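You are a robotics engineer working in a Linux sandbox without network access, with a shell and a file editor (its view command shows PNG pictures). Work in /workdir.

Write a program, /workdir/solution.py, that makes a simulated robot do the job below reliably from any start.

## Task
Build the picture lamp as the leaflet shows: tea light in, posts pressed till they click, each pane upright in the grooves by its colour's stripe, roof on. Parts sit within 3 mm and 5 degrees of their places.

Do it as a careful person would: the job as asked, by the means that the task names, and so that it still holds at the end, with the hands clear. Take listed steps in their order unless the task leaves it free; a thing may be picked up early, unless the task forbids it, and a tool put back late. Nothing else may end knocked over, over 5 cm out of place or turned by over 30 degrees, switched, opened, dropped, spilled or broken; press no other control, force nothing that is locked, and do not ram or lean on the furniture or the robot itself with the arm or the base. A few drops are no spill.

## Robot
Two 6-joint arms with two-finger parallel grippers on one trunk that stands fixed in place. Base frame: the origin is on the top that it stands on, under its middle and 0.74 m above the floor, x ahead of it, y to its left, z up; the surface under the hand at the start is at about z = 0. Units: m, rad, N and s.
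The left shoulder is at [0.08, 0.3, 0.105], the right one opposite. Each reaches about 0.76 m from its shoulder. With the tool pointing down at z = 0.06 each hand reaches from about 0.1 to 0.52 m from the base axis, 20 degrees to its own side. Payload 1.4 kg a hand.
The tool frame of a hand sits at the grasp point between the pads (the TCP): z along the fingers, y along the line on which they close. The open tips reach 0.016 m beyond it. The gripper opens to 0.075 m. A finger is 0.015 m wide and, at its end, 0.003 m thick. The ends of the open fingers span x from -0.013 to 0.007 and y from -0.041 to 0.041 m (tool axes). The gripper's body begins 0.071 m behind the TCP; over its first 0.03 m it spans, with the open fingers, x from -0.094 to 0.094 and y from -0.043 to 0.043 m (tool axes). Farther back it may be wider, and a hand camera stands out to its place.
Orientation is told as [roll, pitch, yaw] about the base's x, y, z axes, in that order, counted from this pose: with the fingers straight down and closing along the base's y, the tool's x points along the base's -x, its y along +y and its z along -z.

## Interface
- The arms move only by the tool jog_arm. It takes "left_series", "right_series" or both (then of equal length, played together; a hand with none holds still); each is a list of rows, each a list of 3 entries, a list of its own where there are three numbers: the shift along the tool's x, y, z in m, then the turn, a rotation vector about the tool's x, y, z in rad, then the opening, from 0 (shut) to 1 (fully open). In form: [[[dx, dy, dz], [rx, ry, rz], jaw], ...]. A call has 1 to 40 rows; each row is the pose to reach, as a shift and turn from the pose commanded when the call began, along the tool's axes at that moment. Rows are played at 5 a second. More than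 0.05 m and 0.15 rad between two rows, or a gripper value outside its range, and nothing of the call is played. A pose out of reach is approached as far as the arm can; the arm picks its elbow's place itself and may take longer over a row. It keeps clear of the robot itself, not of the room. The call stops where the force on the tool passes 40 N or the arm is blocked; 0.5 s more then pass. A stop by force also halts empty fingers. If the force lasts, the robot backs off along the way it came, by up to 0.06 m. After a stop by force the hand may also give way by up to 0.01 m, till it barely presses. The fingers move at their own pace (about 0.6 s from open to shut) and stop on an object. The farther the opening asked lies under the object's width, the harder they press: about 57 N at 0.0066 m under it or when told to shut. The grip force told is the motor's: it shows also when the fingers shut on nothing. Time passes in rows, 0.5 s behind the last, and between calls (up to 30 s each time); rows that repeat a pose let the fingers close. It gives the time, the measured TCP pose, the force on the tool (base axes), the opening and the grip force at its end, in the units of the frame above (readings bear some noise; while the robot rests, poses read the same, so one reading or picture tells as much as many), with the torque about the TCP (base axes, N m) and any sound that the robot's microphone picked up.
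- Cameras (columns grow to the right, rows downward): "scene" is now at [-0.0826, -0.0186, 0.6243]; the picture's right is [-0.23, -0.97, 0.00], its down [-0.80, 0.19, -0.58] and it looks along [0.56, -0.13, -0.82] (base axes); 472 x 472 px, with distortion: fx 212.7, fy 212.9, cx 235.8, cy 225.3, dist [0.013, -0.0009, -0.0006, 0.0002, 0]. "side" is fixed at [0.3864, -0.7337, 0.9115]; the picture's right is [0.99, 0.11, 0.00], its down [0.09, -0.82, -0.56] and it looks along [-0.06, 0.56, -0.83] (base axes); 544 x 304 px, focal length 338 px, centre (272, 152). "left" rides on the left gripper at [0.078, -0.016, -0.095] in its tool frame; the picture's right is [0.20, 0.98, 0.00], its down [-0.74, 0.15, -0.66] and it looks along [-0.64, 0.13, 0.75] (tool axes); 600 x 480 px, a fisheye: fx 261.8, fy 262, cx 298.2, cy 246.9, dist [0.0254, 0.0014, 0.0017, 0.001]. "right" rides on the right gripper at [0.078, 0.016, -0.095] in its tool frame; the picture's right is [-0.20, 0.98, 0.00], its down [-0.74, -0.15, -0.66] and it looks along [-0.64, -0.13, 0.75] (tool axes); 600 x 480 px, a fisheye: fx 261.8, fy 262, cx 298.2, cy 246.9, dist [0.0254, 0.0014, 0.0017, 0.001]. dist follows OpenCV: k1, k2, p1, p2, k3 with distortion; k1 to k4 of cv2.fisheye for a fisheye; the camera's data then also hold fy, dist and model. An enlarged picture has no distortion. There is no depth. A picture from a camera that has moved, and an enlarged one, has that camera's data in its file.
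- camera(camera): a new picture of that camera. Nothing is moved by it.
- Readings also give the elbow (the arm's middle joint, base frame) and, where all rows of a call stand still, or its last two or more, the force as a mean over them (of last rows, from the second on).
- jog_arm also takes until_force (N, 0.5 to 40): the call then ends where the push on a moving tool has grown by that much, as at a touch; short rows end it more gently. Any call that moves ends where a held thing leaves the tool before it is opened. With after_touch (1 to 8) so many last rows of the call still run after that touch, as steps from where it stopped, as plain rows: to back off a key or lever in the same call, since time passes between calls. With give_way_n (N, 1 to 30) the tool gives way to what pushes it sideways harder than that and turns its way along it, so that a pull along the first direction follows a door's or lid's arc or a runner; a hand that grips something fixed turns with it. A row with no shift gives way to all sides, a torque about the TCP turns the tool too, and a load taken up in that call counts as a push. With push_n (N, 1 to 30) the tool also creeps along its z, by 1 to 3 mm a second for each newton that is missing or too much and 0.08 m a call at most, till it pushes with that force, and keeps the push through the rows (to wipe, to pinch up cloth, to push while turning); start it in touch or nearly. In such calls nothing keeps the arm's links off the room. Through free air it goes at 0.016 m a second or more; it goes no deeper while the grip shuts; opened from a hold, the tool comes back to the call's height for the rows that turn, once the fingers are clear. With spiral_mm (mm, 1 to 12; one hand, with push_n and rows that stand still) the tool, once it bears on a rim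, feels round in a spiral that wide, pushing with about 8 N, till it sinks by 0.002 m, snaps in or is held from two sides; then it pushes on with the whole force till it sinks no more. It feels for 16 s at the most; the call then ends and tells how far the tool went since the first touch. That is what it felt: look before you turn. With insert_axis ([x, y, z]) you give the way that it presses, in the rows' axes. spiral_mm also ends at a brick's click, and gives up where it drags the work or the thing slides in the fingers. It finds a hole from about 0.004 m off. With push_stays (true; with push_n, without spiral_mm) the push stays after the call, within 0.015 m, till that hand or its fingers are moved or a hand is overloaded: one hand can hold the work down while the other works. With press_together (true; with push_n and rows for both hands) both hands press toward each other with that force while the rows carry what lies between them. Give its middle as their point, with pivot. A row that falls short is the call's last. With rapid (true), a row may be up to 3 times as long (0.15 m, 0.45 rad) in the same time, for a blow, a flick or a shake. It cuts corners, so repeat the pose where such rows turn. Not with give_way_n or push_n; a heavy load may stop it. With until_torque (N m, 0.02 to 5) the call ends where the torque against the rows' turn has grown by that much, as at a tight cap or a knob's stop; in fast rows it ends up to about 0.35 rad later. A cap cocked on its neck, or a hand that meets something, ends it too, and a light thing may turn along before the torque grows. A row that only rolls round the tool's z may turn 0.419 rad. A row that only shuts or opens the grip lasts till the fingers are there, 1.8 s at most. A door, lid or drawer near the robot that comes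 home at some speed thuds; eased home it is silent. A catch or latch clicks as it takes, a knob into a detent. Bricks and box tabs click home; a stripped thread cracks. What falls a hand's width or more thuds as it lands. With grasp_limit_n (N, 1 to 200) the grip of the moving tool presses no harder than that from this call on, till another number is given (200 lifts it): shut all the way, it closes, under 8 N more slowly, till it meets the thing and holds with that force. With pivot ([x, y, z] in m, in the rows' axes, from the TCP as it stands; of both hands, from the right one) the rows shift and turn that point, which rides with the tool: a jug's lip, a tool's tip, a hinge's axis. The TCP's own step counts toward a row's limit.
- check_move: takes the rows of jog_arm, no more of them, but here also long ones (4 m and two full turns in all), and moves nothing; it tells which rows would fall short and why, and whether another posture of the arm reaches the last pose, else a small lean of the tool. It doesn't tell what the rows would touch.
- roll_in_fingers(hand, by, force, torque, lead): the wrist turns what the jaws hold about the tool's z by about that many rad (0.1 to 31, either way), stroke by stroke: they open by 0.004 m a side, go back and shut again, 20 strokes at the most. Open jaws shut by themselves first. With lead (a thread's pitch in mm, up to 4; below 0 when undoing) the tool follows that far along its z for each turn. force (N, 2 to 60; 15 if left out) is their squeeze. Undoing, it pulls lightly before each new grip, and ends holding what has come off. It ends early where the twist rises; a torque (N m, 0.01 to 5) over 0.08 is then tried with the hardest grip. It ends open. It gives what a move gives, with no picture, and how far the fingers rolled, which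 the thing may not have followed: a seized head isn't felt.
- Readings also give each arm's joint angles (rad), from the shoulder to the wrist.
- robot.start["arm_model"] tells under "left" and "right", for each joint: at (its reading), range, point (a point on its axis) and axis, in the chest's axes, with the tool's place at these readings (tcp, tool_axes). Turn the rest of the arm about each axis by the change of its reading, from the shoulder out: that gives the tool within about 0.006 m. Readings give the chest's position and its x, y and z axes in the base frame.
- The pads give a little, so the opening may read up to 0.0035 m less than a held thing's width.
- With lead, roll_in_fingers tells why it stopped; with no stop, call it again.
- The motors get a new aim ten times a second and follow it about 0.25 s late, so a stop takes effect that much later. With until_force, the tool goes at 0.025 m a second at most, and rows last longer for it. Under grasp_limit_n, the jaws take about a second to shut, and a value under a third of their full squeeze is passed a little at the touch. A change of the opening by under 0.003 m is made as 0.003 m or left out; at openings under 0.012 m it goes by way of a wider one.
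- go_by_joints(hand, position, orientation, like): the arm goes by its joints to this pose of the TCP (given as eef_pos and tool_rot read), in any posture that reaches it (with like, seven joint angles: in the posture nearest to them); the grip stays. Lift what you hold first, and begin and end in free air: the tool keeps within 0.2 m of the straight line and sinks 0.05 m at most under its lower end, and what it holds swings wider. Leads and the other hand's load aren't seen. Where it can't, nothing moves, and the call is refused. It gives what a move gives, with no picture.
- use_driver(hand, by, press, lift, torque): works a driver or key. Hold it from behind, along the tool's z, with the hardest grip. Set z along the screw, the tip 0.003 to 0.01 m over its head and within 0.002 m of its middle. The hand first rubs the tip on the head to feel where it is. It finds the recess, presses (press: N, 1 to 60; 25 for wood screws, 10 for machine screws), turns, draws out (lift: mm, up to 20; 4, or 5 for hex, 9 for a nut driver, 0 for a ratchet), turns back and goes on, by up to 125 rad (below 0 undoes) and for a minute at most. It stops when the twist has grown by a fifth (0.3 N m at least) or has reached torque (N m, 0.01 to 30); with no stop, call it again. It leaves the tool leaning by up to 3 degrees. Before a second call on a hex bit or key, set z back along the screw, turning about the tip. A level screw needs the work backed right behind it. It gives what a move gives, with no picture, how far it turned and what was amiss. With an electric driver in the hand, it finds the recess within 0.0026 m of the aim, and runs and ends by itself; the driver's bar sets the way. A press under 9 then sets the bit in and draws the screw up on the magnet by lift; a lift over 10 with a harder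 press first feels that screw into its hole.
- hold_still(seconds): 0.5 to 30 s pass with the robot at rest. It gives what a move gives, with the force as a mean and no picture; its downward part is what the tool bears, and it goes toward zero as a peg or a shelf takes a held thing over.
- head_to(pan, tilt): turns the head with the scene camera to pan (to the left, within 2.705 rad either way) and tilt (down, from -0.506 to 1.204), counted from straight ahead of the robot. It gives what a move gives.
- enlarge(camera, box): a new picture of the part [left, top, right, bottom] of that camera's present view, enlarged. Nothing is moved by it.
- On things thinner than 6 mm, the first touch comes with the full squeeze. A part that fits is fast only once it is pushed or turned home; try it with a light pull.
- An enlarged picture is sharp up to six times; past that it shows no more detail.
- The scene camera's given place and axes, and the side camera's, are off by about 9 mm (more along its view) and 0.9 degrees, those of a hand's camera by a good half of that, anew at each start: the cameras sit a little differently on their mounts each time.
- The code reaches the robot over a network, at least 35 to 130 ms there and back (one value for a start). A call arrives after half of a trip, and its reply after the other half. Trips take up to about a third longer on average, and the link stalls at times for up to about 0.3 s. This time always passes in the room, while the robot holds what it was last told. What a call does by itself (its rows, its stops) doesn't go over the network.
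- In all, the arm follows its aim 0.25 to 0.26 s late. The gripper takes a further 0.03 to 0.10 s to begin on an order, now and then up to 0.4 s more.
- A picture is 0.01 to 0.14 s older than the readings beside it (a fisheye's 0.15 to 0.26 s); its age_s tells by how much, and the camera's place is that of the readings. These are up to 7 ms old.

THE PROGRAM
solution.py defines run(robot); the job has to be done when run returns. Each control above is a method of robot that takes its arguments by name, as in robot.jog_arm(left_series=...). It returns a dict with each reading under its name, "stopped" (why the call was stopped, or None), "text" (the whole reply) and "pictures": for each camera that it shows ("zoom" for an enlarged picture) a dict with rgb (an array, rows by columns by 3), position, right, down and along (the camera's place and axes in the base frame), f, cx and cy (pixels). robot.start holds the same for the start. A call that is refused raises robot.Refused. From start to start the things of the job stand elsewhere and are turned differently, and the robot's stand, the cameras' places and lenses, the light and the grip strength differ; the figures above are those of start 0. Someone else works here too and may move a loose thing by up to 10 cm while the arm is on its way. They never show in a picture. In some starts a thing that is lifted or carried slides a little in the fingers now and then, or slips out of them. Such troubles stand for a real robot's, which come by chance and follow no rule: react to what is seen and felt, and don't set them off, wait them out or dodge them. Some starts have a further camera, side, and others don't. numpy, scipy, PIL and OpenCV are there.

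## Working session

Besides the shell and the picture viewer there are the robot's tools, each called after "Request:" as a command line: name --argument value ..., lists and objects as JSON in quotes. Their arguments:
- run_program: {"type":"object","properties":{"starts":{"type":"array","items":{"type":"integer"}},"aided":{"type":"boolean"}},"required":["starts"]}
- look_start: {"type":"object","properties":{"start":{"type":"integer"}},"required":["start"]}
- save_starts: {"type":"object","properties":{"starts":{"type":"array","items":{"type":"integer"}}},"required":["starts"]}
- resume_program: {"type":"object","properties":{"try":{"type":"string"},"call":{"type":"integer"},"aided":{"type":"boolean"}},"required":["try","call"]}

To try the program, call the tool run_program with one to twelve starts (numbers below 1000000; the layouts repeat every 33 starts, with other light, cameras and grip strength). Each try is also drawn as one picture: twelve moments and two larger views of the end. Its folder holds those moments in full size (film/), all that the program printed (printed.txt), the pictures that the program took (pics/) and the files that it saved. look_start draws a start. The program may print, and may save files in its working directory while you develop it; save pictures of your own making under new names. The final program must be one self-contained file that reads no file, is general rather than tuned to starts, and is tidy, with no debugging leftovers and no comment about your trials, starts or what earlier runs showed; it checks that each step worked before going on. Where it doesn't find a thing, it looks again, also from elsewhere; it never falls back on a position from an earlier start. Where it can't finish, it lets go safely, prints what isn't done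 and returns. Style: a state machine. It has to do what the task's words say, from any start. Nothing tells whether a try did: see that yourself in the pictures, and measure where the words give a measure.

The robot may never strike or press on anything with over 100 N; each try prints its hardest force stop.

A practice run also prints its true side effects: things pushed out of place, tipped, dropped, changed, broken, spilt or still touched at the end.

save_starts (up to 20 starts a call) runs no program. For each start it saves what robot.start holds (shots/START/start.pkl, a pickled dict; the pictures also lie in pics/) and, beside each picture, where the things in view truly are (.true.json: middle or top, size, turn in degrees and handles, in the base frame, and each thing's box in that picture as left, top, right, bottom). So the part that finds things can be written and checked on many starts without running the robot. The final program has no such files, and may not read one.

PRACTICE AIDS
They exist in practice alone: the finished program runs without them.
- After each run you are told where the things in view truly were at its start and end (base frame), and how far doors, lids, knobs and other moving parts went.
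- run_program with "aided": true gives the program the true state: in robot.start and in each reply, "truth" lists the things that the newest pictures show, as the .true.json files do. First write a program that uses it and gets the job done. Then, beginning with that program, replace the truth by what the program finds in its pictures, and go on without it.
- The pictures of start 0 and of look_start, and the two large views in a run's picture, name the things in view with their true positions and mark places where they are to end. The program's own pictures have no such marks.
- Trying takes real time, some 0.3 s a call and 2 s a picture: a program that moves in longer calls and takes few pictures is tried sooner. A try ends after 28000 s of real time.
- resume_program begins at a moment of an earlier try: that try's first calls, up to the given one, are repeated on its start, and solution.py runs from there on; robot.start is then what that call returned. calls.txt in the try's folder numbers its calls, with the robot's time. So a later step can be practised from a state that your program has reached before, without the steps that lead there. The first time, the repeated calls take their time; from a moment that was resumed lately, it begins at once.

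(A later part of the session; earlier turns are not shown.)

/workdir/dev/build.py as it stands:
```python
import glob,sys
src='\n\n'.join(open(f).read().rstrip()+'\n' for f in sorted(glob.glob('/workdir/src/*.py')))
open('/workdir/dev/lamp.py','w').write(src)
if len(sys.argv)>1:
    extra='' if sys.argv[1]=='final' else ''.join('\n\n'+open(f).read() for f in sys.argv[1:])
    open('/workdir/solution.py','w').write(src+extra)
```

```bash
cd /workdir && cp -r src bak/src046 && python3 dev/build.py dev/hook.py && wc -l solution.py src/*.py && cat dev/resume.txt; ls dev; awk 'length>120' src/*.py
```

```text
  2297 solution.py
   168 src/a_geometry.py
   152 src/b_shapes.py
   116 src/c_parts.py
   302 src/d_vision.py
    75 src/e_survey.py
   116 src/f_room.py
   190 src/g_arm.py
   112 src/h_world.py
   313 src/i_plans.py
   182 src/j_bench.py
   433 src/l_job.py
  4456 total
/workdir/runs/038_start255/cp/0534_line_up.pkl__pycache__
aid.py
ba.py
build.py
cp.py
drop.txt
ed.py
entries.py
errs.py
exp1.py
exp2.py
exp3.py
exp4.py
exp5.py
exp6.py
fake.py
fingerfit.py
fit_base.py
fits.py
hook.py
inhand.py
kin.py
lamp.py
meas.py
mo.py
mont.py
multi.py
plan_all.py
plan_mc.py
proto.py
raw.py
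replay.py
resume.txt
show.py
slip_replay.py
slip_test.py
study.py
study2.py
summ.py
summ.sh
survey_test.py
t.py
truth.py
vis.py
x_drop.py
x_self.py
```

```bash
cd /workdir && cat dev/hook.py && cat dev/build.py && cat dev/summ.sh
```

```text
# ---- development only: traces
import os as _os, pickle as _pickle, time as _time
np.set_printoptions(precision=1,suppress=True,linewidth=200)
_os.makedirs('fits',exist_ok=True)
_log=open('trace.txt','w',buffering=1); _S=dict(n=0,pic=0,time=0,call=0,truth=None,tag='')
def trace(*a): print('%5.0f c%03d'%(_S['time'],_S['call']),*a,file=_log)
def _six(g): return '[%5.1f %5.1f %5.1f | %4.1f %4.1f %4.1f]'%(*(g[:3]*1000),*np.degrees(g[3:]))
class _Robot:
    def __init__(s,r): s._r=r; s.start=r.start; s.Refused=r.Refused; _S['truth']=r.start.get('truth')
    def __getattr__(s,name):
        f=getattr(s._r,name)
        def g(**k):
            r=f(**k); _S['call']+=1; _S['time']=r.get('time_s',_S['time'])
            if r.get('truth'): _S['truth']=r['truth']
            if name=='jog_arm':
                side=[a for a in SIDES if a+'_series' in k][0]
                o={a:b for a,b in k.items() if 'series' not in a}
                ex={a:b for a,b in r.items() if not a.startswith(('left_','right_','chest','head','time_s','pictures','text','truth')) and b is not None}
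                ex={a:str(b)[:60] for a,b in ex.items() if not a.startswith('stopped in') and 'joints allow' not in a}
                if o or ex: trace('   jog',side,len(k[side+'_series']),o,'F',r[side+'_force'],'open',r[side+'_opening'],ex)
            return r
        return g
_Picture=Picture; _os.makedirs('raw',exist_ok=True)
class Picture(_Picture):
    def __init__(s,data,white):
        super().__init__(data,white); _S['pic']+=1; s.number=_S['pic']
        _pickle.dump(({**data,'rgb':cv2.imencode('.jpg',data['rgb'][:,:,::-1],[cv2.IMWRITE_JPEG_QUALITY,97,cv2.IMWRITE_JPEG_SAMPLING_FACTOR,cv2.IMWRITE_JPEG_SAMPLING_FACTOR_444])[1]},white),open('raw/%03d.pkl'%s.number,'wb'))
_Fit=Fit
class Fit(_Fit):
    def __init__(s,pictures,camera,bodies,spread,screens=(),*a,**k):
        super().__init__(pictures,camera,bodies,spread,screens,*a,**k)
        if _S.get('quiet'): return
        _S['n']+=1; p=pictures[0]
        trace('   fit',_S['n'],'sup %.2f/%d'%(s.support,s.count),_six(gap(pose(apply(inv(s.motion),s.centre)),s.motion@pose(apply(inv(s.motion),s.centre)))),'sd',np.sqrt(np.diag(np.linalg.inv(s.information+np.eye(6))))[:3]*1000,'match %.2f'%s.match)
        ims=[]
        for p in pictures:
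            im=(np.clip(p.rgb/1.3,0,1)**0.6*255).astype('u1')[:,:,::-1].copy()
            e=Edges([(sh,s.motion@T) for sh,T in bodies],camera[:3,3],screens)
            for q,o in zip(np.clip(p.pixels(apply(inv(camera),e.points)),-1e4,1e4),e.outline): cv2.circle(im,(int(q[0]*16),int(q[1]*16)),9 if p.model is None else 3,(255,0,255) if o else (255,255,0),-1,cv2.LINE_AA,4)
            cv2.putText(im,'%d c%d %.2f'%(_S['n'],_S['call'],s.support),(4,14),0,0.5,(0,0,255),1)
            ims.append(np.pad(im,((0,600-len(im)),(0,0),(0,0))))
        cv2.imwrite('fits/%03d.jpg'%_S['n'],np.hstack(ims),[cv2.IMWRITE_JPEG_QUALITY,85])
        names={id(v):n for n,v in globals().items() if isinstance(v,Shape)}
        names.update({id(v):f'PANES[{c}]' for c,v in PANES.items()}); names.update({id(v):f'FINGERS[{c}]' for c,v in FINGERS.items()})
        nm=lambda bs:[(names.get(id(sh),'BASE'),T) for sh,T in bs]
        _pickle.dump(dict(call=_S['call'],camera=camera,bodies=nm(bodies),screens=nm(screens),spread=spread,a=a,k=k,motion=s.motion,pics=[p.number for p in pictures],truth=_S['truth']),open('fits/%03d.pkl'%_S['n'],'wb'))
_upd=Belief.update
def _update(s,arm,group,*a):
    seen=inv(arm.tool)@a[0]; q=arm.posture
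    m=_upd(s,arm,group,*a); trace('   kf',arm.side,group.name,'chi %.1f'%m,'off',np.degrees(arm.errors[:6]),'slop',_six(arm.errors[6:]),'at',group.T[:2,3]*1000,'%.1f'%np.degrees(heading(group.T)))
    _pickle.dump((arm.side,group.name,q,seen,a[1:],arm.load is not None),_looks); _looks.flush()
    return m
_looks=open('looks.pkl','wb')
Belief.update=_update

class _Pk(_pickle.Pickler):
    def persistent_id(s,o):
        if isinstance(o,_Robot): return 'robot'
        if isinstance(o,(Shape,Kind)):
            for n,v in globals().items():
                if v is o: return n
            for c,v in PANES.items():
                if v is o: return 'PANES[%d]'%c
class _Un(_pickle.Unpickler):
    def persistent_load(s,n): return _S['robot'] if n=='robot' else eval(n)
    def find_class(s,m,n): return globals()[n] if n in ('Job','Bench','Arm','Group','Belief','Step','Plan','Shape','Lens','Picture','Setback','Chain') else super().find_class(m,n)
import sys as _sys, types as _types
def _wrap(name):
    f=getattr(Job,name)
    def g(s,*a,**k):
        try:
            _sys.modules.setdefault(Job.__module__,_types.ModuleType('m')).__dict__.update({n:v for n,v in globals().items() if isinstance(v,type)})
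            os_=_os.makedirs('cp',exist_ok=True); f_=open('cp/%04d_%s.pkl'%(_S['call'],name),'wb'); _Pk(f_).dump((s,name,_S['call'])); f_.close()
        except Exception as e: trace('no checkpoint',repr(e))
        p=s.plan
        trace('==',name,*([p.step.name,p.arm.side,'tilt %.0f'%np.degrees(lean_of(p.grip@pose(R=DOWN))),'z %.0f'%(p.grip[2,3]*1000),'cost %.2f'%p.cost] if name=='reach' else []))
        return f(s,*a,**k)
    setattr(Job,name,g)
for _n in 'prepare survey choose take_bearings look_closer reach grasp carry line_up enter withdraw lower press_home set_down release inspect turn_lamp finish recover give_up rethink put_back lay_down'.split():
    if hasattr(Job,_n): _wrap(_n)
_watch=Job.watch
def _w(s,*a,**k):
    r=_watch(s,*a,**k); arm=s.plan.arm; g=gap(np.eye(4),inv(s.plan.target.T@s.plan.seat)@arm.held[1]); R=(s.plan.target.T@s.plan.seat)[:3,:3].T
    trace('watch',r,'rot',np.degrees(g[3:]),'F',R@arm.force,'lag',R@gap(arm.reading,arm.command)[:3]*1000,'inhand',_six(gap(inv(s.plan.grip),arm.load[1])),'open %.1f'%(arm.opening*1000))
    return r
Job.watch=_w
_note=Job.note
def _n(s,e): trace('!! SETBACK',repr(e)); print('DEV c%d'%_S['call'],str(e)[:150]); _note(s,e if isinstance(e,Setback) else Setback(str(e)))
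Job.note=_n
_fh=fit_held
def fit_held(pics,camera,tool,shape,seat,screens,touched):
    _S['quiet']=1; m,T=_fh(pics,camera,tool,shape,seat,screens,touched); _S['quiet']=0
    Fit(pics,camera,[(shape,tool@T)],[1e-7]*6,screens,(0.4,),tool[:3,:3],tool[:3,3])
    g=gap(np.eye(4),T@inv(seat))
    if norm(g[:3:2])>.001 or abs(g[4])>.02: trace('SLIP',_six(np.append(g[:3]@seat[:3,:3],g[3:])),'%.2f'%m,'touched'*touched)
    return m,T
_find=find
def find(p,b,sc,*a):
    _S['quiet']=1; m,T=_find(p,b,sc,*a); _S['quiet']=0; trace('find pic',p.number,(b[0][0].high-b[0][0].low)*1000,'%.2f'%m,*(() if T is None else (T[:3,3]*1000,'%.0f'%np.degrees(heading(T))))); return m,T
_mp=Bench.measure_part
def _m(s,arm,pics,g,name,*a):
    T,sup=_mp(s,arm,pics,g,name,*a); trace('part',g.name,name,'%.2f'%sup,_six(gap(g.parts[name][1],T))); return T,sup
Bench.measure_part=_m
_run=run
def run(robot):
    t=_time.process_time(); _S['robot']=_Robot(robot)
    try:
        if robot.start.get('time_s',0)>0.5:
            _l=open('/workdir/dev/resume.txt').read().split(); open('/workdir/dev/resume.txt','w').write('\n'.join(_l[1:] or _l))
            job,name,_S['call']=_Un(open(_l[0],'rb')).load()
            _S['robot'].start={**robot.start,'pictures':robot.camera(camera='scene')['pictures']}
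            Job.__new__=lambda c,r: job; Job.__init__=lambda s,r: None; Job.prepare=lambda s: getattr(job,name)
        _run(_S['robot'])
    except Exception as e:
        import traceback; trace(traceback.format_exc()); print('DEV',repr(e))
    finally: trace('cpu',_time.process_time()-t)
import glob,sys
src='\n\n'.join(open(f).read().rstrip()+'\n' for f in sorted(glob.glob('/workdir/src/*.py')))
open('/workdir/dev/lamp.py','w').write(src)
if len(sys.argv)>1:
    extra='' if sys.argv[1]=='final' else ''.join('\n\n'+open(f).read() for f in sys.argv[1:])
    open('/workdir/solution.py','w').write(src+extra)
#!/bin/bash
# summary of the traces of a run
for d in /workdir/runs/$1_*; do t=$d/trace.txt; echo "$(basename $d) withdraw $(grep -c '== withdraw' $t) slip $(grep -c SLIP $t) turn $(grep -c '== turn_lamp' $t) reach $(grep -c '== reach' $t) maxcost $(grep -o 'cost [0-9.]*' $t | cut -d' ' -f2 | sort -n | tail -1) $(grep SETBACK $t | sed 's/.*\(c[0-9]*\) !! SETBACK Setback/\1/' | head -${2:-4} | tr '\n' ' ')"; done
```

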